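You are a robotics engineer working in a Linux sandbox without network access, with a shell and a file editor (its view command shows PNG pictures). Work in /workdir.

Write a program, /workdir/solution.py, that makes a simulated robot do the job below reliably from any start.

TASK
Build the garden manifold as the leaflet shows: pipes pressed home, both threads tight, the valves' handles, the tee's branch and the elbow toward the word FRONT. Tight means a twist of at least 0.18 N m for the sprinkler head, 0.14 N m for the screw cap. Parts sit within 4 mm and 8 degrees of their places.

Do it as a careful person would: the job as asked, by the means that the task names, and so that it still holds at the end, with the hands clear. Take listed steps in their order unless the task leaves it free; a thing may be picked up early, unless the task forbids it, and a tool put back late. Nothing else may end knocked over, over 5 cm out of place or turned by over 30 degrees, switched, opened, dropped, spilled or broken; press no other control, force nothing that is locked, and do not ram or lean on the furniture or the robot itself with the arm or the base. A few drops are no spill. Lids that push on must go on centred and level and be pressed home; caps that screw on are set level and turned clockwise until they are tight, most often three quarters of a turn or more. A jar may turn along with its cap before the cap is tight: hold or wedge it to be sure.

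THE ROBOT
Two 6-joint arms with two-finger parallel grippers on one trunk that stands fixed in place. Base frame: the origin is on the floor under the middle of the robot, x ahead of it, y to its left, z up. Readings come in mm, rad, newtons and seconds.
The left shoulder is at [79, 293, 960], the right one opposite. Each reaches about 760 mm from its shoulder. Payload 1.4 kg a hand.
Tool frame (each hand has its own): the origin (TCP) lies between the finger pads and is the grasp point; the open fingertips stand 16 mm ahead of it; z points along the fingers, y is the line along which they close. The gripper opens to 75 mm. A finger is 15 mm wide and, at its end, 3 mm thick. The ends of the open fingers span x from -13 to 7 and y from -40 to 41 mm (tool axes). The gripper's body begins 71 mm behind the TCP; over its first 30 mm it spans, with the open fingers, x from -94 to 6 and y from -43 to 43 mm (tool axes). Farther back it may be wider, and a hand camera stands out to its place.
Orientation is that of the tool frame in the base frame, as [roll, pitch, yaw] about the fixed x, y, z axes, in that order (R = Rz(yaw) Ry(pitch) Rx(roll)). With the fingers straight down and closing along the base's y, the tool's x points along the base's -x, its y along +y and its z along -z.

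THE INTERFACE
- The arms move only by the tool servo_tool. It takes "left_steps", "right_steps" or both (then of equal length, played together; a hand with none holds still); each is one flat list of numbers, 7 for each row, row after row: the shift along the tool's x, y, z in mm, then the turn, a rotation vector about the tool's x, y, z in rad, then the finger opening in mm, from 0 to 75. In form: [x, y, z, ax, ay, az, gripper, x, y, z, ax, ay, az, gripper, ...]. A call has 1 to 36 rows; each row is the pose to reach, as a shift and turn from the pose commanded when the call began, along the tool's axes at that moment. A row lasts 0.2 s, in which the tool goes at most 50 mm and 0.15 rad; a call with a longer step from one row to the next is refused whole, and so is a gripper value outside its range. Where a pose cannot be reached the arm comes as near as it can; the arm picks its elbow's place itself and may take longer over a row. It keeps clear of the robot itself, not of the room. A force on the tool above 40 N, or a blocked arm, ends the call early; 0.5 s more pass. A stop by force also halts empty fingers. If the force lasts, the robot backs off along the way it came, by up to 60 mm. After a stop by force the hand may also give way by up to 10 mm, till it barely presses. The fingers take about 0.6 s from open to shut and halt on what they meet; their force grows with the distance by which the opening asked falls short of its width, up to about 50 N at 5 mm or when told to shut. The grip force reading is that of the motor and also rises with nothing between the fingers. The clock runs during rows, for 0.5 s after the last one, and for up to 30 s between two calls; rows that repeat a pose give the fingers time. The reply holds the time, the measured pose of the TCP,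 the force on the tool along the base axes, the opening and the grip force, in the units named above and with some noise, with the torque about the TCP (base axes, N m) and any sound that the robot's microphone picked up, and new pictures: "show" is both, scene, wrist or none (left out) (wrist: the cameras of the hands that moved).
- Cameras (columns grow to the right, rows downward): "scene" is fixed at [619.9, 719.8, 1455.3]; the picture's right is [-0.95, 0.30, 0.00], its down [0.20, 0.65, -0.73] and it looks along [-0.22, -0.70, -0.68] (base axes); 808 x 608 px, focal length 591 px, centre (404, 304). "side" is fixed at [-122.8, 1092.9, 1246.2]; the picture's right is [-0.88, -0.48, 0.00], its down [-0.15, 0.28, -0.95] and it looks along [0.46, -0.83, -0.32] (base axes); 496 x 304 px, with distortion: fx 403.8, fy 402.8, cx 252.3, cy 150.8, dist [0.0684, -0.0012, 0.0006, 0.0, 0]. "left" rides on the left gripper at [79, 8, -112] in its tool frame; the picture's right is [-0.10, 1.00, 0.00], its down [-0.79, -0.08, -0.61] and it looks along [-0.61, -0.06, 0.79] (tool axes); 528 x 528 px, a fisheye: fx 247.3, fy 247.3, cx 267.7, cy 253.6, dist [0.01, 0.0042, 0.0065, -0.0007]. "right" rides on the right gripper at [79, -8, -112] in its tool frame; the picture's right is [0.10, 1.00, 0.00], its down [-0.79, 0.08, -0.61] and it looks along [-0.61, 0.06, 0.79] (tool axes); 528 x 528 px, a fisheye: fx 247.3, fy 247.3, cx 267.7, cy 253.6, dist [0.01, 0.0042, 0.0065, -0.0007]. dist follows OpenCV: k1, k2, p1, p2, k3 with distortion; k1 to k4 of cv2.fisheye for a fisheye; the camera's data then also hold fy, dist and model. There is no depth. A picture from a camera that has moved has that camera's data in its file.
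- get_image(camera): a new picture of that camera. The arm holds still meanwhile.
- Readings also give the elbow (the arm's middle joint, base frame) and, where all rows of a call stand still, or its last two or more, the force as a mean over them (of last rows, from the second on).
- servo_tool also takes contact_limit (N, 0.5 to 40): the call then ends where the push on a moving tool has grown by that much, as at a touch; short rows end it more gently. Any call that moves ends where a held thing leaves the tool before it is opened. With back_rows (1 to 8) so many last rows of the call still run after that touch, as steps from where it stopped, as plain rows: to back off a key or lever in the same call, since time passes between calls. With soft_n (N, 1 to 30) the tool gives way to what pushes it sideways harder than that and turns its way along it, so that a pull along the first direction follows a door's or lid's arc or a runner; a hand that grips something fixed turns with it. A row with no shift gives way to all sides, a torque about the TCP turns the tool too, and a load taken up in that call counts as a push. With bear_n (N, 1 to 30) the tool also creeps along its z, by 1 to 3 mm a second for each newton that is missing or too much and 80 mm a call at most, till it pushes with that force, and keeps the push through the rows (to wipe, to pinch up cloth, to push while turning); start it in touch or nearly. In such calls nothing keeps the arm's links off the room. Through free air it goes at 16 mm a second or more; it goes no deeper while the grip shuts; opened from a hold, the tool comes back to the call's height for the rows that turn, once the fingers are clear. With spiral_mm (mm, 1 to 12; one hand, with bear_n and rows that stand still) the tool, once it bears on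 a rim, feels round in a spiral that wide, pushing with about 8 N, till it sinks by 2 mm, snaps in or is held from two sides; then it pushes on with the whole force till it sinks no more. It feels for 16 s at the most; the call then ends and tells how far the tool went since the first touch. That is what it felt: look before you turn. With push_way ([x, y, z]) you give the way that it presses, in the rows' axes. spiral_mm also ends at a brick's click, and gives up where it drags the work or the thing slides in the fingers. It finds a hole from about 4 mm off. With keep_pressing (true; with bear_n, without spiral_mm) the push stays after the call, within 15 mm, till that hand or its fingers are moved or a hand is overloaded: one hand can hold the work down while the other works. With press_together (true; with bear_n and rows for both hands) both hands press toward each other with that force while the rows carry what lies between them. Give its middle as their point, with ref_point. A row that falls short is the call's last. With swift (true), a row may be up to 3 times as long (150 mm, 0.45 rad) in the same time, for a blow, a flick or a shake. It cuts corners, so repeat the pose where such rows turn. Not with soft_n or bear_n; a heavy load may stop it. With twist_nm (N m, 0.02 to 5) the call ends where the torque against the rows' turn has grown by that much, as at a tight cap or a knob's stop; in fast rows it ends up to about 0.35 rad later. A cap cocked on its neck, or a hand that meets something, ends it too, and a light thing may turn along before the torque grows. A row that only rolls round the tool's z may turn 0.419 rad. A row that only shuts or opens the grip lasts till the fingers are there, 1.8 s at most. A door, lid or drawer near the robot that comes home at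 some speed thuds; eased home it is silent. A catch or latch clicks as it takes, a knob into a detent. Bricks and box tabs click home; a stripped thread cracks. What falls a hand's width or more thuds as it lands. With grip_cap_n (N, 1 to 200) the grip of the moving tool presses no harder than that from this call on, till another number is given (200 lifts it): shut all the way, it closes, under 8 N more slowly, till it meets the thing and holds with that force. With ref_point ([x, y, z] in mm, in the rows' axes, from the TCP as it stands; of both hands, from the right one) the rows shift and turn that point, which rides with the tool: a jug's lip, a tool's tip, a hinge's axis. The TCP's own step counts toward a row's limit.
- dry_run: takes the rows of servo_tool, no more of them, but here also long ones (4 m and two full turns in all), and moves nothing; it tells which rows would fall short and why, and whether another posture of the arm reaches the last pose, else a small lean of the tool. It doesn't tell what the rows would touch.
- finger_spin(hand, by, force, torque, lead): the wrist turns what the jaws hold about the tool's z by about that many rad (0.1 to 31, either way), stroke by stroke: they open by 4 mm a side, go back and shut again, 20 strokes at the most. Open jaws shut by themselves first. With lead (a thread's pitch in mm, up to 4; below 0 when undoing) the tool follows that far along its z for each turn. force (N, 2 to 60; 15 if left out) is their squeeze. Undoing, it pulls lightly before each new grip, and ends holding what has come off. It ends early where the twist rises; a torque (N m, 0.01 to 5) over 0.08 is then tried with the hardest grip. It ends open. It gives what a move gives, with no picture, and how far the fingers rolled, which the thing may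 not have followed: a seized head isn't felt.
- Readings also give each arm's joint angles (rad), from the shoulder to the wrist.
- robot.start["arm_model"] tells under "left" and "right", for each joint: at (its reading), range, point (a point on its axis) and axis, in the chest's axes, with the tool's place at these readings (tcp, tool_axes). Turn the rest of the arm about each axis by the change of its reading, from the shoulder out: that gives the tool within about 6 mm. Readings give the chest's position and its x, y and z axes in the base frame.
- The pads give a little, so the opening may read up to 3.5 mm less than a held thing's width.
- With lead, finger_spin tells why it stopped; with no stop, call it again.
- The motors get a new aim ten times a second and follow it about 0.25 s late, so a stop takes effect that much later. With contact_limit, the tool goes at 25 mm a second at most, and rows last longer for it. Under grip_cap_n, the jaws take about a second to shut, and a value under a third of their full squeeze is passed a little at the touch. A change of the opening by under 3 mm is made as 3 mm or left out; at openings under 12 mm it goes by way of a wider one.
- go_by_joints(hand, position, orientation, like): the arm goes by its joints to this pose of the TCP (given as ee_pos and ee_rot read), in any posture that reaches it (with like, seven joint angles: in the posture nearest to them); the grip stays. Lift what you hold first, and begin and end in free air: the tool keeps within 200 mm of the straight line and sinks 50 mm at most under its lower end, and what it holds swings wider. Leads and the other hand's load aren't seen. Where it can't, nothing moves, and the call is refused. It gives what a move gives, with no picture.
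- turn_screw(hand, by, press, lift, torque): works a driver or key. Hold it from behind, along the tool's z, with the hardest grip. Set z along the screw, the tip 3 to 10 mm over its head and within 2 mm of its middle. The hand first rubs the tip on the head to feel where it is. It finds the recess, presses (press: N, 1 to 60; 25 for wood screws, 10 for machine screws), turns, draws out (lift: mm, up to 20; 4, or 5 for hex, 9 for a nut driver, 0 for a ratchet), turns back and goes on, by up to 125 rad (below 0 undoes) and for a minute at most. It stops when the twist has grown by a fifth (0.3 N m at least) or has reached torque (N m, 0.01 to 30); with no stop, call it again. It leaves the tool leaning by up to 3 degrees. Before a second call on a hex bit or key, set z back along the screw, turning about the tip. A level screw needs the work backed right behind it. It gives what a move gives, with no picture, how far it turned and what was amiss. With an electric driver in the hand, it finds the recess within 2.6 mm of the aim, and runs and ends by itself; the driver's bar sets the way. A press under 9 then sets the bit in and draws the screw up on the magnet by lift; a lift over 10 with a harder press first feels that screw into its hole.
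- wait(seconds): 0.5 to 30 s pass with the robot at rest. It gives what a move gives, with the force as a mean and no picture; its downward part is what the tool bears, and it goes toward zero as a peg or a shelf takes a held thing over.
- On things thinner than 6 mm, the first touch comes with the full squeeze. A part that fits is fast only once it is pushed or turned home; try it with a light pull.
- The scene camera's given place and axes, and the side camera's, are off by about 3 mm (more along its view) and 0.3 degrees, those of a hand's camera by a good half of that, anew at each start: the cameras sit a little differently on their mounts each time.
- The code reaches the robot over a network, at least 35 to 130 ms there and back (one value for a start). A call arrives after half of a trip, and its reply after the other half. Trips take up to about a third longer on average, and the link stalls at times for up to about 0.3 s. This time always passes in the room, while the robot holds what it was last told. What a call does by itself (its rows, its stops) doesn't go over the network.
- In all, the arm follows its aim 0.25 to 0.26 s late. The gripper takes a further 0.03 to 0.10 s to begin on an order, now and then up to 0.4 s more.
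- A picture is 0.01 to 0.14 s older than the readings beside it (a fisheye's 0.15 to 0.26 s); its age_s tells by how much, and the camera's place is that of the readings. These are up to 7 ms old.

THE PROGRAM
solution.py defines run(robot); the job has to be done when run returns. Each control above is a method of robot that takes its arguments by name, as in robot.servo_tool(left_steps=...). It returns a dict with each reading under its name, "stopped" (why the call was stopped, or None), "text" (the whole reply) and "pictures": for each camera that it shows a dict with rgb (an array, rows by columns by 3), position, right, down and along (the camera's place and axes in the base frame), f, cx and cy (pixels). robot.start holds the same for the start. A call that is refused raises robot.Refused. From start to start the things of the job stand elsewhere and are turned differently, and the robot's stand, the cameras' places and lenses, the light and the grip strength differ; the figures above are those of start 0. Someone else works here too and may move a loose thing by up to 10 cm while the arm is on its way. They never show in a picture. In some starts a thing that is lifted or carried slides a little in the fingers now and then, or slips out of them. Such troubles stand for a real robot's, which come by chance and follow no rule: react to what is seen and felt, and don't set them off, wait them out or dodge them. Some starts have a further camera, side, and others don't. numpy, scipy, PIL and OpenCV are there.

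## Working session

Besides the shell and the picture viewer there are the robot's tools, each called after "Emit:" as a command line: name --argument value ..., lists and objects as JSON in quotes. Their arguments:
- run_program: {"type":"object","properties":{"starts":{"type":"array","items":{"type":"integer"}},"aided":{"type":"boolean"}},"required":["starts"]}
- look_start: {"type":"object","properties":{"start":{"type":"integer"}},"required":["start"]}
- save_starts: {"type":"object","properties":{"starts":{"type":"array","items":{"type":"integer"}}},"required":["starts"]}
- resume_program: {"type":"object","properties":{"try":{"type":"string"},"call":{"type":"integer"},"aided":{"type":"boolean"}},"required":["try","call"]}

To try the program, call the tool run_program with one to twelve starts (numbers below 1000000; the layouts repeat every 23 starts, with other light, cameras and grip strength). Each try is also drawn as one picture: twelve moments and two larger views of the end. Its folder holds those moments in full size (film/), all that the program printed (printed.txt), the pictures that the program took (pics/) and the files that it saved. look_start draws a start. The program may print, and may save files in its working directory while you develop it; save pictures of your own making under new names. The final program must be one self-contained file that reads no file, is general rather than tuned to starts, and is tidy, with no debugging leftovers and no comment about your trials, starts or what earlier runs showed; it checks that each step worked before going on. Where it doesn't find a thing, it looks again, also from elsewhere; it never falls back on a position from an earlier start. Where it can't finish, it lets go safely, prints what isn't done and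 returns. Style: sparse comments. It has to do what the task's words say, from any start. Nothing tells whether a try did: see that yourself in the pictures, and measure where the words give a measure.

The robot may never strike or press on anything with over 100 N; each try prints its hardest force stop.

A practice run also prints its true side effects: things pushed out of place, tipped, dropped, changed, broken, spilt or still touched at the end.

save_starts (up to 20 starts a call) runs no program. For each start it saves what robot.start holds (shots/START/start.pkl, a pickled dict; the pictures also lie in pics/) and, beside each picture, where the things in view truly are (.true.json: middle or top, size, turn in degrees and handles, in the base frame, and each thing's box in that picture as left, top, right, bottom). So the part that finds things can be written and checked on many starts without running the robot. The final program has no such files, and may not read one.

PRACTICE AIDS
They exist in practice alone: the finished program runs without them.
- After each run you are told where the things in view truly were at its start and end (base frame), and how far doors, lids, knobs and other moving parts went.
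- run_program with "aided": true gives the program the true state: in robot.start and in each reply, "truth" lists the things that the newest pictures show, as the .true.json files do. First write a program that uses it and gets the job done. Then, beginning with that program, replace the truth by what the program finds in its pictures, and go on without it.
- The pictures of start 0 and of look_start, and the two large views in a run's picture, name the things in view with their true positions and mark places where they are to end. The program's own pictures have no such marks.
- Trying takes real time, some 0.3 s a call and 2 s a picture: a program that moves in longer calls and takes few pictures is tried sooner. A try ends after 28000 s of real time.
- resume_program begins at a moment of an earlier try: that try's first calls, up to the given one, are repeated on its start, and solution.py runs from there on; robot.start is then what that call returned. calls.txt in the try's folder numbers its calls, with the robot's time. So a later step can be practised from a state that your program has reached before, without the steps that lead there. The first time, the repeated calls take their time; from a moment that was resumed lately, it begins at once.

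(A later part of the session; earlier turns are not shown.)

```bash
cd /workdir; cat src/k_find.py src/g_world.py
```

```text
# ---------------------------------------------------------------- finding things

BACKDROP = (WOOD, PLANK, UNKNOWN)
WAYS = 16


class Clues:
    """A picture's edges at half size, by their direction and by the material within; known things are left blank."""

    def __init__(self, view, known):
        self.view, self.made = view, (None, None)
        grid = np.stack(np.meshgrid(*(np.arange(0, n, 2.0) for n in view.size)), -1)
        material = [cast(known + view.hands, view.eye, view.rays(strip))[2] for strip in np.array_split(grid.reshape(-1, 2), 16)]
        self.clear = view.inside(grid) & np.isin(np.concatenate(material), BACKDROP).reshape(grid.shape[:2])

    def gradients(self):
        """The edges' energy, and the cosine and sine of twice their direction."""
        image = cv2.GaussianBlur(np.log(self.view.rgb + 25), (0, 0), 0.8)
        gx, gy = cv2.Sobel(image, cv2.CV_32F, 1, 0) / 8, cv2.Sobel(image, cv2.CV_32F, 0, 1) / 8
        xx, xy, yy = dot(gx, gx), dot(gx, gy), dot(gy, gy) + 1e-9
        return xx + yy, (xx - yy) / (xx + yy), 2 * xy / (xx + yy)

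    def patches(self, materials):
        """Where the colours suit one of the materials and an edge is near."""
        suits, energy = [self.view.palette.suits(self.view.rgb, material) for material in materials], self.gradients()[0]
        near = cv2.dilate(energy / (energy + 0.04 ** 2), np.ones((21, 21)))
        return cv2.blur(np.max(suits, 0) ** 0.5, (5, 5))[::2, ::2] * near[::2, ::2]

    def edges(self, material):
        suits, (energy, cos, sin) = self.view.palette.suits(self.view.rgb, material), self.gradients()
        within, beyond, maps = 0.08 + 0.92 * suits ** 0.4, 0.3 + 0.7 * (1 - 0.8 * suits) ** 0.5, []
        sharp = energy / (energy + (0.02 if material == WHITE else 0.04) ** 2)
        for angle in np.arange(WAYS, dtype=np.float32) * 2 * np.pi / WAYS:
            step = np.round(2.3 * np.array([np.sin(angle), np.cos(angle)])).astype(int)
            across = np.maximum(np.cos(2 * angle) * cos + np.sin(2 * angle) * sin, 0) ** 2
            edges = sharp * across * np.roll(within, step, (0, 1)) * np.roll(beyond, -step, (0, 1))
            edges = cv2.blur(cv2.dilate(edges, np.ones((5, 5))), (5, 5))[::2, ::2]
            maps.append(np.int8(np.round(100 * (edges - 0.3) * self.clear)))
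        return maps

    def maps(self, materials):
        if self.made[0] != materials:
            self.made = materials, np.array([self.edges(material) for material in materials])
        return self.made[1]


class Templates:
    """A thing's outline from all sides, as points, normals, materials and length."""
    COUNT, POINTS = 240, 56

    def __init__(self, name):
        self.shape, self.made = SHAPES[name], {}
        self.materials = sorted(set(self.shape.material) - {HOLE, UNKNOWN})
        k = np.arange(self.COUNT) + 0.5
        self.sides = turn(2, 2.39996 * k) @ turn(1, np.arccos(1 - 2 * k / self.COUNT))
        self.view = View(dict(right=(1, 0, 0), down=(0, -1, 0), along=-UP, position=220 * UP, f=300, cx=150, cy=150,
                              rgb=np.zeros((300, 300, 3))))

    def make(self, side):
        if side not in self.made:
            body = Body('', self.shape, inverse(self.sides[side]) @ pose(-self.shape.centre))
            outline = Outline(self.view, [body], [body], 2.0)
            outline.keep(outline.inner < HOLE)
            run = np.cumsum(outline.length)
            k = np.searchsorted(run, (np.arange(self.POINTS) + 0.5) / self.POINTS * run[-1])
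            self.made[side] = np.c_[outline.local[k], outline.normals[k] @ [[1, 0, 0], [0, -1, 0]] @ body.T[:3, :3],
                                    np.searchsorted(self.materials, outline.inner[k]), np.full(len(k), run[-1])]
        return self.made[side]

    def scores(self, clues, poses, shifts):
        """How well each pose, moved by each of its shifts, matches the picture's edges."""
        if len(poses) > 32:
            return np.vstack([self.scores(clues, poses[k:k + 32], shifts[k:k + 32]) for k in range(0, len(poses), 32)])
        view, maps = clues.view, clues.maps(self.materials)
        eyes = apply(inverse(poses), view.eye[None])[:, 0] - self.shape.centre
        rows = np.array([self.make(side) for side in (eyes @ self.sides[:, :3, 2].T).argmax(1)])
        points = apply(poses, rows[..., :3])
        pixels = view.project(points)
        slopes = np.stack([view.project(points + axis) - pixels for axis in np.eye(3)], -1)
        normals = (slopes @ (rows[..., 3:6] @ np.swapaxes(poses[:, :3, :3], 1, 2))[..., None])[..., 0]
        way = np.round(np.arctan2(normals[..., 1], normals[..., 0]) * WAYS / (2 * np.pi)).astype(int) % WAYS
        index = (rows[..., 6].astype(int) * WAYS + way)[..., None].astype(np.int32)
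        for axis, size in ((1, maps.shape[2]), (0, maps.shape[3])):
            place = np.float32(slopes[:, :, axis] / 2) @ np.float32(np.swapaxes(shifts, 1, 2))
            index = index * size + np.clip(place + np.float32(pixels[..., axis, None] / 2 + 0.5), 0, size - 1).astype(np.int32)
        return maps.ravel()[index].mean(1) / 100 * np.sqrt(rows[:, :1, 7])


templates_of = lru_cache(None)(Templates)


def top_height(points, known):
    """Height of the table or board under each point."""
    height = np.full(points.shape[:-1], TABLE_Z)
    for body in known:
        for (x0, x1), (y0, y1), (_, z) in SLABS.get(body.name, ()):
            x, y = np.moveaxis((points[..., :2] - body.T[:2, 3]) @ body.T[:2, :2], -1, 0)
            height[(x > x0) & (x < x1) & (y > y0) & (y < y1)] = TABLE_Z + z
    return height


def settled(body, known):
    """The body's pose with the small error in its height over what it rests on taken out."""
    points = apply(body.T, body.shape.skin(3))
    lift = (top_height(points, known) - points[:, 2]).max()
    return shifted(body.T, lift * (abs(lift) < 3.5) * UP)


STEP, TILE = 3.0, 42.0


def guesses(name, clues, known, area, count):
    """The best matching poses of a part that rests within the area (two corners), found tile by tile."""
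    templates, shape, poses = templates_of(name), SHAPES[name], []
    for T in resting(name, sum(RESTS[name], [])):
        order = HOLDS[name][0] if abs(T[2, 2]) > 0.99 else 1
        turns = 1 if order == ROUND else int(np.pi / order * norm(apply(T, shape.points)[:, :2]).max() / STEP) + 1
        poses += list(turn(2, np.arange(turns) * 2 * np.pi / order / turns) @ T)
    poses = np.array(poses)
    levels = 8 * np.unique(np.round(apply(poses, shape.centre[None])[:, 0, 2] / 8 + 0.5))[:, None, None] * UP
    feet = np.array([points[np.argsort(points[:, 2] + np.arange(len(points)) % 4 * 6)[:24]]
                     for points in (apply(T, shape.points) for T in poses)])
    tile = np.stack(np.meshgrid(*[np.arange(-TILE / 2, TILE / 2, STEP)] * 2, 0), -1).reshape(-1, 3)
    span = int((TILE + 2 * shape.radius) / 3) + 3
    around = 1.5 * np.stack(np.meshgrid(*[np.arange(-span, span + 1)] * 2, 0, indexing='ij'), -1).reshape(-1, 3)
    under = np.int32([(np.round((tile[:, None] + foot)[..., :2] / 1.5) + span) @ [2 * span + 1, 1] for foot in feet])
    patches, found = [c.patches(templates.materials) for c in clues], []
    for x, y in product(*(np.arange(low + TILE / 2, high + TILE / 2, TILE) for low, high in zip(*area))):
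        middle, seen, votes = np.array([x, y, TABLE_Z]), [], 0
        for c, patch in zip(clues, patches):
            pixels = c.view.project(middle + tile + levels) / 2
            clear = sample(np.float32(c.clear), pixels)
            if clear.max() > 0.5 and norm(c.view.eye - middle) < 380:
                seen.append(c)
                votes = votes + clear * (sample(patch, pixels) - 0.25)
        if np.max(votes) > 0:
            lift = (np.float32(top_height(middle + around, known))[under] - np.float32(feet[:, None, :, 2])).max(-1) - TABLE_Z
            shifts = tile + lift[..., None] * UP
            scores = sum(templates.scores(c, shifted(poses, middle), shifts) for c in seen) / np.sqrt(len(seen))
            found += [(scores[k].max(), shifted(poses[k], middle + shifts[k, scores[k].argmax()]))
                      for k in np.argsort(-scores.max(1))[:40]]
    return distinct(name, found, count)


def distinct(name, options, count):
    """Of poses with their scores, the best ones that are not much alike."""
    chosen, centre = [], SHAPES[name].centre
    for _, T in sorted(options, key=lambda option: -option[0]):
        near = [U for U in chosen if norm(apply(T, centre) - apply(U, centre)) < 5 * STEP]
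        if len(near) < 4 and all(likeness(name, T, U) < np.cos(25 * DEG) for U in near):
            chosen.append(T)
        if len(chosen) == count:
            break
    return chosen


def likeness(name, T, U):
    """Cosine of the angle by which two poses of a thing look different."""
    axis = T[:3, 2] @ U[:3, 2]
    if HOLDS[name][0] == 1:
        return min(axis, T[:3, 1] @ U[:3, 1])
    return abs(axis) if name in REVERSIBLE else axis


def refine(body, views, known, covariance):
    """Fits the body's pose to the edges in the pictures; covariance is that of its first guess, about its middle."""
    frame = pose(body.centre) @ pose(rotation=body.T[:3, :3])
    local, step, A = inverse(frame) @ body.T, np.zeros(6), about(body.centre)
    for sigma in (3.0, 1.8, 1.1):
        outlines = [(view, Outline(view, [body], [body] + known + view.hands)) for view in views]
        matches = [Matches(view, outline, np.ceil(2 * sigma)) for view, outline in outlines if len(outline.owner)]
        for _ in range(3):
            H = np.linalg.inv(covariance)
            g = -H @ step
            for match in matches:
                pixels, rows = twist_rows(match.view, match.outline)
                way, trust = match.residuals(pixels, sigma)
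                J, weights = rows @ A, trust * match.outline.length / 3 / sigma ** 2
                H, g = H + J.T @ (J * weights[:, None]), g + J.T @ (weights * way)
            step = step + np.linalg.solve(H, g)
            body.T = nudged(frame, step) @ local


def surface(body, view, among, outline):
    """The picture's colours at a grid of the pixels that show the body, and its material at each."""
    grid = np.stack(np.meshgrid(*map(np.arange, outline.pixels.min(0), outline.pixels.max(0), [2, 2])), -1)
    grid = grid[view.inside(grid)]
    _, owner, material = cast(among, view.eye, view.rays(grid))
    return sample(view.rgb, grid)[owner == 0], material[owner == 0]


def evidence(body, views, known):
    """How much the pictures speak for the body, by its outline and its colours, and that outline's length."""
    total = seen = 0.0
    for view in views:
        among = [body] + known + view.hands
        outline = Outline(view, [body], among)
        if not len(outline.owner):
            continue
        support, length = Matches(view, outline, 2).support(body)
        total, seen = total + (support - 0.2) * length, seen + length
        colours, material = surface(body, view, among, outline)
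        for m in set(material) - {HOLE, UNKNOWN}:
            suits = view.palette.suits(colours[material == m], m) ** 0.3
            total += 6 * np.sqrt(len(suits)) * (min(suits.mean(), 0.75) - 0.62)
    return total, seen


def hollowness(body, views, known):
    """How much darker the pictures are in the body's mouths than on the rest of it."""
    total = 0.0
    for view in views:
        among = [body] + known + view.hands
        outline = Outline(view, [body], among)
        if len(outline.owner):
            colours, material = surface(body, view, among, outline)
            light, mouth = np.log(colours.sum(1) + 30), material == HOLE
            if mouth.any() and not mouth.all():
                total += 12 * np.sqrt(mouth.sum()) * np.clip(np.median(light[~mouth]) - np.median(light[mouth]), -0.3, 0.3)
    return total


def sureness(body, views, known):
    total, length = evidence(body, views, [other for other in known if other is not body])
    return total / (length + 40)


def missing(body, views, known):
    """Whether the pictures plainly show that the body is not there."""
    total, length = evidence(body, views, [other for other in known if other is not body])
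    return total < 0.05 * length - 8


def apart(body, other):
    """The greatest distance between the same points of two poses of one thing."""
    return norm(apply(body.T - other.T, body.shape.points)).max()


def overlap(body, other):
    """Share of the body that lies within the other; pegs, on which parts stand, don't count."""
    if norm(body.centre - other.centre) > body.shape.radius + other.shape.radius or other.name.endswith('board'):
        return 0.0
    return np.mean(other.shape.distances(apply(inverse(other.T) @ body.T, body.shape.core)).min(1) < 0)


LEVEL, LOOSE = spread((3, 3, 0.7), (1.5, 1.5, 10)), spread(3, 10)


def tumbled(body, clues, known):
    """The best matching poses near the body's place, however askew, as of a thing that has fallen among others."""
    templates, shape = templates_of(body.name), body.shape
    spins = turn(2, np.radians(np.arange(0, 360, 20 if HOLDS[body.name][0] == 1 else 360)))
    poses = (templates.sides[:, None] @ spins).reshape(-1, 4, 4) @ pose(-shape.centre)
    depths = poses[:, 2, 3] + (poses[:, 2, :3] @ shape.points[::7].T).min(1)
    poses = shifted(poses, body.centre * [1, 1, 0] + np.outer(top_height(body.centre[None], known) - depths, UP))
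    grid = np.stack(np.meshgrid(*[np.arange(-16, 17, 4)] * 2, np.arange(-4, 17, 4)), -1).reshape(-1, 3)
    clues = sorted(clues, key=lambda c: norm(c.view.eye - body.centre))[:4]
    options = []
    for some in np.array_split(poses, len(spins)):
        scores = sum(templates.scores(c, some, np.broadcast_to(grid, (len(some), *grid.shape))) for c in clues)
        options += zip(scores.max(1), shifted(some, grid[scores.argmax(1)]))
    return distinct(body.name, options, 8)


class Sighting(Body):
    """A thing as fitted to the pictures, from a guess with a covariance; a free fit has a handicap."""

    def __init__(self, name, T, clues, known, covariance, handicap):
        super().__init__(name, SHAPES[name], T)
        self.clues, self.handicap = [c for c in clues if c.view.may_show(self)], handicap
        self.views = [c.view for c in self.clues]
        refine(self, self.views, known, covariance)
        self.judge(known)

    def judge(self, known):
        total, length = evidence(self, self.views, known)
        self.worth, self.sureness, self.among = total - self.handicap * length, total / (length + 40), len(known)

    def free_of(self, known):
        return all(overlap(self, other) <= 0.1 for other in known)

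    def or_better(self, poses, known, covariance, handicap):
        rivals = [Sighting(self.name, T, self.clues, known, covariance, handicap) for T in poses]
        return max([self] + [rival for rival in rivals if rival.free_of(known)], key=lambda rival: rival.worth)

    def reconsidered(self, known):
        """Itself, or a pose that suits better: any at all if it is doubtful, end for end, or turned about its axis."""
        best, sided = self, HOLDS[self.name][0] == 1
        if self.sureness < 0.22 and self.clues and self.name != 'washer':
            best = best.or_better(tumbled(self, self.clues, known), known, LOOSE, 0.1)
        if self.name not in REVERSIBLE and not sided:
            flip = pose(2 * self.shape.centre[2] * UP) @ turn(1, np.pi)
            best = max(best, Sighting(self.name, best.T @ flip, self.clues, known, LEVEL, best.handicap + 0.02),
                       key=lambda body: body.worth + hollowness(body, body.views, known))
        if sided and best.T[2, 2] < 0.99:
            turned = max(best.T @ turn(2, np.radians(np.arange(20, 341, 20))),
                         key=lambda T: evidence(Body(self.name, self.shape, T), best.views, known)[0])
            best = best.or_better([turned], known, LOOSE, best.handicap + 0.03)
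        best.sureness -= max(best.handicap - 0.05, 0)
        return best


def find(names, views, known, area):
    """Looks for things of these names (one for each entry); returns those found, the surest first."""
    known, wanted, found, clues = list(known), list(names), [], [Clues(view, known) for view in views]
    candidates = [Sighting(name, T, clues, known, *freedom) for name in dict.fromkeys(names)
                  for T in guesses(name, clues, known, area, 8 + 4 * names.count(name)) for freedom in ((LEVEL, 0), (LOOSE, 0.04))]
    while candidates and wanted:
        candidates.sort(key=lambda body: body.worth)
        body = candidates.pop()
        if body.name not in wanted or not body.free_of(known):
            continue
        if body.among < len(known):
            body.judge(known)
            candidates.append(body)
        else:
            found.append(body.reconsidered(known))
            known.append(found[-1])
            wanted.remove(body.name)
    return found


def find_slab(name, view, area, height, tilt):
    """Finds a board or the header by its colour against the table; it may seem off by this height and tilt."""
    (_, x), (_, y), (_, z) = SLABS[name][0]
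    grid = np.stack(np.meshgrid(np.arange(-x - 21, x + 24, 6), np.arange(-y - 21, y + 24, 6), z / 2), -1).reshape(-1, 3)
    beyond = (np.abs(grid[:, :2]) - [x, y]).max(1)
    random = np.random.default_rng(0)
    chosen = random.permutation(np.flatnonzero(beyond > -24))[:500]
    grid, signs = grid[chosen], -np.sign(beyond[chosen])
    own = view.palette.suits(view.rgb, PLANK if name == 'header' else WOOD)
    mask = cv2.GaussianBlur(own ** 0.3 - view.palette.suits(view.rgb, TABLE) ** 0.3, (0, 0), 1.5)
    steps, results = np.array([15, 15, height, tilt * DEG, tilt * DEG, 10 * DEG]), []
    for yaw in (-150, -90, -30):
        tries = np.c_[random.uniform(*area, (2000, 2)), np.zeros((2000, 3)), random.normal(yaw, 25, 2000) * DEG]
        for k in range(18):
            poses = pose(tries[:, :3] + TABLE_Z * UP) @ turn(0, tries[:, 3]) @ turn(1, tries[:, 4]) @ turn(2, tries[:, 5])
            pixels = (view.project(apply(poses[j:j + 100], grid)) for j in range(0, len(poses), 100))
            scores = np.concatenate([(sample(mask, p) * view.inside(p)) @ signs for p in pixels]) / len(signs)
            scores -= 0.002 * norm(tries[:, 2:5] / steps[2:5]) ** 2
            best = np.argsort(-scores)[:20]
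            tries = np.repeat(tries[best], 15, 0) + random.normal(size=(300, 6)) * steps * 0.86 ** k
        results.append((scores[best[0]], poses[best[0]]))
    score, T = max(results, key=lambda result: result[0])
    T = T @ turn(2, np.pi * (T[0, 1] < 0))
    bodies = [Body(name, SHAPES[name], T @ turn(2, angle)) for angle in (0, np.pi)[:1 + (name == 'header')]]
    for body in bodies:
        refine(body, [view], [], spread((5, 5, min(height, 5)), (min(tilt, 1.5), min(tilt, 1.5), 2)))
        body.sureness = score
    return max(bodies, key=lambda body: evidence(body, [view], [])[0])


# ---------------------------------------------------------------- what is known of the room and the arms

BORNE_OUT = 0.17


class World:
    """A Kalman filter over the arms' errors and the poses of all things."""

    def __init__(self):
        self.x, self.P = np.zeros(0), np.zeros((0, 0))
        self.arms, self.bodies = {}, []

    def extend(self, mean, covariance):
        slots = len(self.x) + np.arange(len(mean))
        self.x, self.P = np.r_[self.x, mean], block_diag(self.P, covariance)
        return slots

    def put(self, body, T, covariance, holder=None):
        """Starts the body's estimate anew at T; it and the covariance are kept in the frame of any holder."""
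        if body.slots is None:
            body.slots = self.extend(np.zeros(6), covariance)
        if body not in self.bodies:
            self.bodies.append(body)
        self.x[body.slots] = self.P[body.slots] = self.P[:, body.slots] = 0
        self.P[np.ix_(body.slots, body.slots)] = covariance
        body.holder, body.anchor, body.T = holder, inverse(holder.T) @ T if holder else T, T

    def doubt(self, body, covariance):
        self.P[np.ix_(body.slots, body.slots)] += covariance

    def forget(self, body):
        if body in self.bodies:
            self.bodies.remove(body)
        body.holder = None

    def measure(self, body, T, frame, covariance):
        """Takes in that the body is at T, as judged from a frame with this sensitivity."""
        S = np.linalg.solve(about(body.T[:3, 3]), self.sensitivity(body) - frame)
        gain = self.P @ S.T @ np.linalg.inv(S @ self.P @ S.T + covariance)
        self.x, self.P = self.x + gain @ offset(T, body.T), self.P - gain @ S @ self.P
        self.refresh()

    def refresh(self):
        for arm in self.arms.values():
            arm.T = arm.true_pose(arm.q, arm.lash)
        for body in sorted(self.bodies, key=Body.storey):
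            T = nudged(body.anchor, self.x[body.slots])
            body.T = body.holder.T @ T if body.holder else T

    def sensitivity(self, body):
        """The body's twist for each change of the state."""
        if isinstance(body.holder, Body):
            S = self.sensitivity(body.holder)
        else:
            S = body.holder.sensitivity() if body.holder else np.zeros((6, len(self.x)))
        if body.slots is not None:
            S[:, body.slots] = about(body.T[:3, 3]) @ (both_axes(body.holder.T) if body.holder else np.eye(6))
        return S

    def observe(self, arm, view):
        """Fits the state to a picture; returns each body's support in it."""
        view.T, view.hands = arm.camera(), [other.hand_body(other is arm) for other in self.arms.values()]
        prior, wanted = self.x, [body for body in self.bodies if view.may_show(body)]
        fits = [self.fit(arm, view, wanted, prior, prior, 6.0)]
        if fits[0][0] < BORNE_OUT:
            fits += [self.fit(arm, view, wanted, prior, start, 3.0) for start in self.leaps(arm, view, wanted, prior)]
        share, x, covariance, support = max(fits, key=lambda fit: fit[0] + 0.07 * (fit is fits[0]))
        self.P = covariance if share > BORNE_OUT / 2 else (covariance + 3 * self.P) / 4
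        self.assume(x, arm, view)
        return support

    def assume(self, x, arm, view):
        self.x = x
        self.refresh()
        view.T = arm.camera()
        for hand, other in zip(view.hands, self.arms.values()):
            hand.T = other.T

    def leaps(self, arm, view, wanted, prior):
        """States far from the prior that bring much of the outline onto edges."""
        self.assume(prior, arm, view)
        outline = Outline(view, wanted, self.bodies + view.hands)
        if outline.length.sum() < 120:
            return []
        variances, axes = np.linalg.eigh(self.P)
        root, rows = axes * np.sqrt(np.maximum(variances, 0)), twist_rows(view, outline)[1]
        relative = np.array([self.sensitivity(body) - arm.sensitivity(camera=True) for body in self.bodies]) @ root
        moves, sizes, modes = np.linalg.svd((rows[:, None] @ relative[outline.owner])[:, 0], full_matrices=False)
        tries = np.random.default_rng(0).normal(0, 2.2, (4000, 4))
        edges = cv2.blur(cv2.dilate(np.float32(Matches(view, outline, 24).strength), np.ones((1, 7))), (7, 1))
        steps = np.int32(np.clip(2 * moves[:, :4] * sizes[:4] @ tries.T + edges.shape[1] / 2, 0, edges.shape[1] - 1))
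        scores = outline.length @ np.take_along_axis(edges, steps, 1) - 0.5 * dot(tries, tries)
        return prior + tries[np.argsort(-scores)[:4]] @ modes[:4] @ root.T

    def fit(self, arm, view, wanted, prior, start, widest):
        """The share of the outlines that is borne out, the state, its covariance and each body's support."""
        self.assume(start, arm, view)
        among = self.bodies + view.hands
        wanted = wanted + [hand for hand in view.hands if hand.holder is arm and arm.gap > 60]
        for stage, floor in enumerate((2.0, 1.3, 0.9)):
            outline = Outline(view, wanted, among) if stage != 1 else outline
            outline.keep((outline.inner != ROBOT) | (outline.pixels[:, 1] < 305))
            seen = [(body, outline.owner == among.index(body)) for body in wanted]
            relative = [self.sensitivity(body) - arm.sensitivity(camera=True) for body in wanted]
            rows, sigma = twist_rows(view, outline)[1], np.zeros(len(outline.owner))
            for (body, own_points), S in zip(seen, relative):
                sigma[own_points] = dot(rows[own_points] @ (S @ self.P @ S.T), rows[own_points])
            sigma = np.clip(np.sqrt(sigma) * 0.6 ** stage, floor, max(widest / 2 ** stage, 1.5))
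            matches = Matches(view, outline, np.ceil(2 * sigma.max(initial=1.5)))
            for _ in range(3):
                pixels, rows = twist_rows(view, outline)
                way, trust = matches.residuals(pixels, sigma)
                weights = trust * outline.length / 3 / np.maximum(sigma, 1) ** 2
                H, g = np.zeros_like(self.P), np.zeros_like(self.x)
                for (body, own_points), S in zip(seen, relative):
                    J, A = rows[own_points], about(body.centre)
                    information = J.T @ (J * weights[own_points, None])
                    blunt = np.linalg.inv(np.eye(6) + information @ A @ model_error(body, view) @ A.T)
                    H += S.T @ blunt @ information @ S
                    g += S.T @ blunt @ J.T @ (weights * way)[own_points]
                gain = np.linalg.solve(np.eye(len(g)) + self.P @ H, self.P)
                self.assume(prior + gain @ (g + H @ (self.x - prior)), arm, view)
        support = {body: matches.support(body) for body in wanted if body in self.bodies}
        shares, lengths = np.array([(BORNE_OUT, 20), *support.values()]).T
        return shares @ lengths / lengths.sum(), self.x, (gain + gain.T) / 2, support


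def model_error(body, view):
    """A picture tells a thing's distance only by its width, which blur, glare and a squeeze falsify."""
    depth = np.r_[body.centre - view.eye, 0, 0, 0] * (0.8 if body.name == 'washer' else 0.25) / body.shape.half[:2].min()
    return spread(0.15, 0.25) + np.outer(depth, depth)
```

```bash
cd /workdir; cat ed.py; cat t65.py; cat t32.py; cat t66.py; cat t69.py; cat go.sh; sed -n 1,40p src/bb_parts.py
```

```text
def sub(f,a,b):
    f='/workdir/src/'+f if not f.startswith(('/','x','t')) else f
    s=open(f).read(); assert s.count(a)==1,(f,s.count(a),a); open(f,'w').write(s.replace(a,b))
def between(f,a,b,new):
    f='/workdir/src/'+f if not f.startswith(('/','x','t')) else f
    s=open(f).read(); i=s.index(a); j=s.index(b,i+1) if b else len(s); open(f,'w').write(s[:i]+new+s[j:])
from t32 import *
c=load('035_start192',492); g=c.open_goals()[0]; print(g.name)
h=c.header; T0=h.T.copy()
for d in ((0,0),(0,-10),(-10,-10),(-20,-10),(0,-20),(0,-30),(-20,-25),(10,10),(20,20),(30,0)):
    c.world.put(h,shifted(T0,[*d,0]),spread(1,1)); c.world.refresh(); part,below=g.part,g.parent
    t=time.time()
    turns=Station(c,Grips(part),g.seat()@NOTCHES,0,0.3,tilts=(0,100)); holds=Station(c,Grips(below),below.T@SPINS,0,tilts=(90,115))
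    a,b=np.isfinite(turns.cost).sum((1,2)),np.isfinite(holds.cost).sum((1,2)); w,s,hd=steadied_sweep(turns,holds)
    print(d,g.seat()[:2,3].round(),'r%.0f'%norm(g.seat()[:2,3]-shoulder('right')[:2]),'turn',a,np.isfinite(turns.cost).sum((1,2)),'hold',b,np.isfinite(holds.cost).sum((1,2)),'%.2f'%w,s and [int(x) for x in s],hd and [int(x) for x in hd],'%.0fs'%(time.time()-t))
    if s:
        for T in (turns.tool(s[1],s[2]),holds.tool(*hd[1:])): print('      z axis',T[:3,2].round(2),'x',T[:3,0].round(2),T[:3,3].round())
from pv import *
from t8 import describe
def load(r,n):
    c=restore('%s/%s.pkl'%(folder(r),n if n=='end' else 's%s'%n)); return c
if __name__=='__main__':
    c=load(*sys.argv[1:3]); g=c.open_goals()[0]; print(g.name,g.seat()[:3,3].round(),c.table.round())
    for p in c.parts:
        if p.name==g.name and p in c.world.bodies and not isinstance(p.holder,Body):
            grips,kind=Grips(p),kind_of(p.name); end=Station(c,grips,shifted(g.seat(),g.drop*UP)@SPINS,g.depth-g.drop+20,1.0); a=end.best.copy(); end.checked()
            print(p.centre.round(),p.T[:3,2].round(2),'end',np.isfinite(a).sum(1),np.isfinite(end.best).sum(1),end.best.min(1))
            for k in np.flatnonzero(np.isfinite(a).any(0))[::3]: T=grips.tools[k]; print('   ',T[:3,3].round(),'tilt %.0f'%np.degrees(np.arccos(-T[2,2])),'up' if T[2,0]>0 else 'dn',a[:,k].round(1),end.best[:,k].round(1))
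            t=time.time(); cost,route=plan(c,p,g); print(cost,describe(c,route),time.time()-t)
from t32 import *
c=load('035_start191',1249); g=c.open_goals()[0]; print(g.name); part=g.part; grips=Grips(part); poses=part.T[None]
for turned,work in ((0,0),(10*DEG,2)):
    st=Station(c,grips,poses@turn(2,turned),0,work,tilts=(0,100)); a=np.isfinite(st.cost).copy(); b=st.checked()
    print('reach',a.sum((1,2)),'clear',np.isfinite(b).sum((1,2)),len(grips.tools))
st=Station(c,grips,poses,0,0,tilts=(0,100)); obstacles=c.obstacles(part); rows=[]
for side,k,gi in zip(*np.nonzero(a)):
    arm,tool,w=c.arms[side],st.tool(k,gi),grips.widths[gi]; backed=tool@pose(np.outer([0,-0.2,-0.5,-1],BACK*UP)); q=arm.joints(backed)[0]
    per=lambda f:min(((float(f([o]).min()),o.name) for o in obstacles))
    r=[per(lambda o:room(arm,q,np.array(PALM+WRIST+CAMERA),o)),per(lambda o:clearance(carried(backed,finger_balls(w+8)),o))]
    rows.append((min(r[0][0]-3,r[1][0]),'LR'[side],tool[:3,2].round(2).tolist(),tool[2,0].round(1),grips.tools[gi][2,3].round(),[(round(x),n) for x,n in r]))
for r in sorted(rows,key=lambda r:-r[0])[:12]: print(r[1:])
from pv import *
import re
ims=[]
def parts(b,v,known):
    among=[b]+known+v.hands; o=Outline(v,[b],among)
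    if not len(o.owner): return None
    s,l=Matches(v,o,2).support(b); c,m=surface(b,v,among,o); su=v.palette.suits(c[m==WHITE],WHITE)**.3
    return 's%.2f l%d c%.2f n%d'%(s,l,su.mean() if len(su) else 0,len(su))
for run,rng,areas in (('035_start197',(19,40),([[340,-330],[380,-290]],[[610,-140],[650,-100]])),('035_start188',(7,18),([[360,-460],[400,-420]],[[510,-180],[550,-140]]))):
    log,files=load_tape(folder(run)); V=[look_of(log,files,n) for n in range(*rng) if len(log[n])>3]
    known=[b for b in look_of(log,files,rng[1]+2)[2] if b.name not in('stop end','header')]; views=[v for _,v,_ in V]
    print(run,'white',np.round(log[V[0][0]][3]['white']))
    for a in areas:
        b=find(['stop end'],views,known,np.array(a,float))[0]; print(b.centre.round(),b.T[2,2].round(2),'%.2f worth %d'%(b.sureness,b.worth),[parts(b,v,known) for v in b.views])
        vs=sorted(b.views,key=lambda v:norm(v.eye-b.centre))[:5]
        ims+=[crop(v,[b],2.2,50,*v.project(b.centre[None])[0]) for v in vs]+[ims[0]*0 for _ in range(5-len(vs))]
tile(ims)
#!/bin/bash
# go.sh [run call] [extra.py..]: traced solution.py, resumed if run and call are given
if [[ "$1" =~ ^[0-9] ]]; then echo "RESUME=('/workdir/runs/$1',$2)" > v/resume.py; shift 2; else echo "RESUME=()" > v/resume.py; fi
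./mk.sh harness.py v/resume.py "$@" trace.py


# ---------------------------------------------------------------- the kit (z along a part, front at -y)

PIPE, FITTING, BORE = 10.8, 13.35, 11.3
FRONT = (0, -1, 0)
OUTLETS = (-170.0, -85.0, 0.0, 85.0, 170.0)
SOCKET_TOP, BOARD_TOP = 73.0, 8.5


def pipe(length, material):
    return lathe([(0, length, PIPE, PIPE, material)], bores=(9.1, 9.1))


def valve(handle):
    return (lathe([(0, 12.4, FITTING, FITTING, GREY), (12.4, 25.8, 19.7, 19.7, BLACK), (25.8, 52, 18.5, 18.5, GREY),
                   (52, 58, 18.5, FITTING, GREY), (58, 78, FITTING, FITTING, GREY)], bores=(BORE, BORE))
            + lathe([(15, 23.8, 9, 9, GREY), (23.8, 34.9, 10.3, 10.3, handle)], (0, 0, 42.3), FRONT)
            + box((-4, 4), (-34.8, -27.7), (15.5, 69.1), handle))


def elbow():
    solids = (lathe([(0, 26, FITTING, FITTING, GREY)], bores=(BORE, 0))
              + lathe([(14, 39.8, FITTING, FITTING, GREY)], (0, 0, 40), FRONT, (0, BORE)))
    for a in np.radians([15, 45, 75]):
        solids += lathe([(-7, 7, 13.15, 13.15, GREY)], (0, 14 * np.cos(a) - 14, 26 + 14 * np.sin(a)),
                        (0, -np.sin(a), np.cos(a)))
    return solids


def header():
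    tees = [(x - 38.7, x + 38.7, FITTING, FITTING, GREY) for x in OUTLETS]
    solids = box(*SLABS['header'][0], PLANK) + lathe(
        [(-229.1, -210.2, 13, 13, BRASS), (-210.2, 211, PIPE, PIPE, GREY)] + tees
        + [(211, 226, FITTING, FITTING, WHITE)], (0, 0, 33.3), (1, 0, 0))
    for x in OUTLETS[:4]:
        solids += lathe([(33.3, SOCKET_TOP, FITTING, FITTING, GREY)], (x, 0, 0), bores=(0, BORE))
    return (solids + hexagon((73, 81.3), 16.5, GREY, OUTLETS[4])
            + lathe([(33.3, 73, FITTING, FITTING, GREY), (81.3, 93.1, 9.8, 9.8, GREY)], (OUTLETS[4], 0, 0), UP, (0, 7)))
```

```bash
cd /workdir; sed -n 40,95p src/bb_parts.py; ls runs | tail -30; ls shots | head -50 | tr '\n' ' '; grep -n "flex\|FLEX" src/*
```

```text
def board(name, pegs, radius, height):
    return sum([box(*slab, WOOD) for slab in SLABS[name]]
               + [lathe([(BOARD_TOP, BOARD_TOP + height, radius, radius, WOOD)], (x, y, 0)) for x, y in pegs], [])


SLABS = {'header': [((-230, 230), (-49.7, 49.7), (0, 17.3))],
         'fittings board': [((-110, 110), (-124.9, 124.9), (0, BOARD_TOP)),
                            ((-58.5, -50.5), (-107.7, -68.7), (BOARD_TOP, 16.6))],
         'pipe board': [((-62.5, 62.5), (-125.6, 125.6), (0, BOARD_TOP))]}
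FITTING_PEGS = [(x, 86.9) for x in (-54.5, 0.5, 55.5)] + [(x, 3.9) for x in (-82.5, -27.5, 27.5, 82.5)]
PIPE_PEGS = [(-32, 94), (32, 61), (-32, 31), (32, -2), (-32, -32), (32, -65), (-32, -95)]
SHAPES = {name: Shape(solids) for name, solids in {
    'header': header(),
    'fittings board': board('fittings board', FITTING_PEGS, 10, 12),
    'pipe board': board('pipe board', PIPE_PEGS, 8, 16),
    'long pipe': pipe(115, WHITE),
    'short pipe': pipe(80, GREY),
    'stub pipe': pipe(62, BLACK),
    'blue valve': valve(BLUE),
    'red valve': valve(RED),
    'tee': (lathe([(0, 10.1, 13.5, 13.5, BLACK), (10.1, 78, FITTING, FITTING, GREY)], bores=(BORE, BORE))
            + lathe([(0, 39.6, FITTING, FITTING, GREY)], (0, 0, 39.4), FRONT, (0, BORE))),
    'elbow': elbow(),
    'adaptor': (lathe([(0, 23.4, FITTING, FITTING, GREY), (32.7, 46.4, 9.7, 9.7, GREY)], bores=(BORE, 6.7))
                + hexagon((23.4, 32.7), 17.9, GREY)),
    'hose tail': lathe([(0, 27, FITTING, FITTING, ORANGE), (27, 30.6, FITTING, 7.1, ORANGE),
                        (30.6, 55, 7.1, 7.1, ORANGE)], bores=(BORE, 5)),
    'sprinkler head': lathe([(0, 17.3, 15.9, 15.9, GREEN), (17.3, 22.3, 15.9, 9, GREEN), (22.3, 30.3, 9, 9, GREEN),
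                             (30.3, 41.5, 6, 6, ORANGE), (41.5, 42, 11, 11, ORANGE), (42, 45, 11, 1, ORANGE)],
                            bores=(10, 0)),
    'screw cap': lathe([(0, 17.6, 15.6, 15.6, YELLOW), (17.6, 19, 15.6, 13, YELLOW)], bores=(10, 0)),
    'stop end': lathe([(0, 25.6, FITTING, FITTING, WHITE), (25.6, 29.5, FITTING, 1, WHITE)], bores=(BORE, 0)),
    'washer': lathe([(0, 3, 15.5, 15.5, BLACK)], bores=(10.5, 10.5), inside=UNKNOWN),
}.items()}
# a finger, with its inner face at y = 0: the tapering end and the wide root, and the outline that its own camera sees
FINGER = [[(6.4, 0, 14.7), (-5.6, 0, 15.3), (5.2, 2.2, 16.1), (-5, 2.2, 16), (-52, 0, -34), (-52, 16, -36),
           (6, 25, -54), (-52, 25, -54)] + [(x, y, -66) for x in (-52, 6) for y in (0, 25)],
          [(-52, 0, -34), (-52, 16, -36), (-94, 0, -52), (-94, 25, -54), (-52, 25, -54)]
          + [(x, y, -66) for x in (-94, -52) for y in (0, 25)]]
FINGER_SEEN = [[(6.4, 0, 14.7), (-5.6, 0, 15.3), (-23.4, 0, -6.9), (-44.7, 0, -46.7), (15, 0, -68),
                (5.2, 2.2, 16.1), (3.5, 25.2, -49.9), (15.1, 17, -65.7), (-46.5, 8.7, -50)]]


@lru_cache(None)
def gripper(gap, own=False):
    fingers = [block(np.add(piece, [0, gap / 2, 0]) * [1, side, 1], ROBOT)
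               for piece in (FINGER_SEEN if own else FINGER) for side in (-1, 1)]
    body = box((-95, -8), (-50, 50), (-200, -62), ROBOT) if own else box((-95, 6), (-45, 45), (-100, -66), ROBOT)
    return Shape(sum(fingers, body + lathe([(-200, -100, 33, 33, ROBOT)], (-44, 0, 0))))
033_start131
033_start133
033_start135
033_start137
033_start139
033_start141
033_start144
033_start149
034_start162
034_start164
034_start166
034_start167
034_start172
034_start173
034_start177
034_start179
034_start181
034_start183
035_start184
035_start188
035_start191
035_start192
035_start193
035_start196
035_start197
035_start199
035_start200
035_start201
035_start203
035_start205
0 1 10 11 12 13 14 15 16 17 18 19 2 20 21 22 23 24 25 26 27 28 29 3 30 31 32 33 34 35 36 37 38 39 4 5 6 7 8 9 src/h_arm.py:5:FLEX = 1 / 450
src/h_arm.py:6:GIVE = 1 / np.array([80.0, 80, 80, 11, 11, 11]) + FLEX
src/h_arm.py:122:    def flex(self, force):
src/h_arm.py:124:        return force * FLEX * norm(jacobian(self.hand, self.q)[2]) ** 2 / 1000
src/q_fit.py:68:                    height = goal.miss(part)[2] + arm.flex(4)
```

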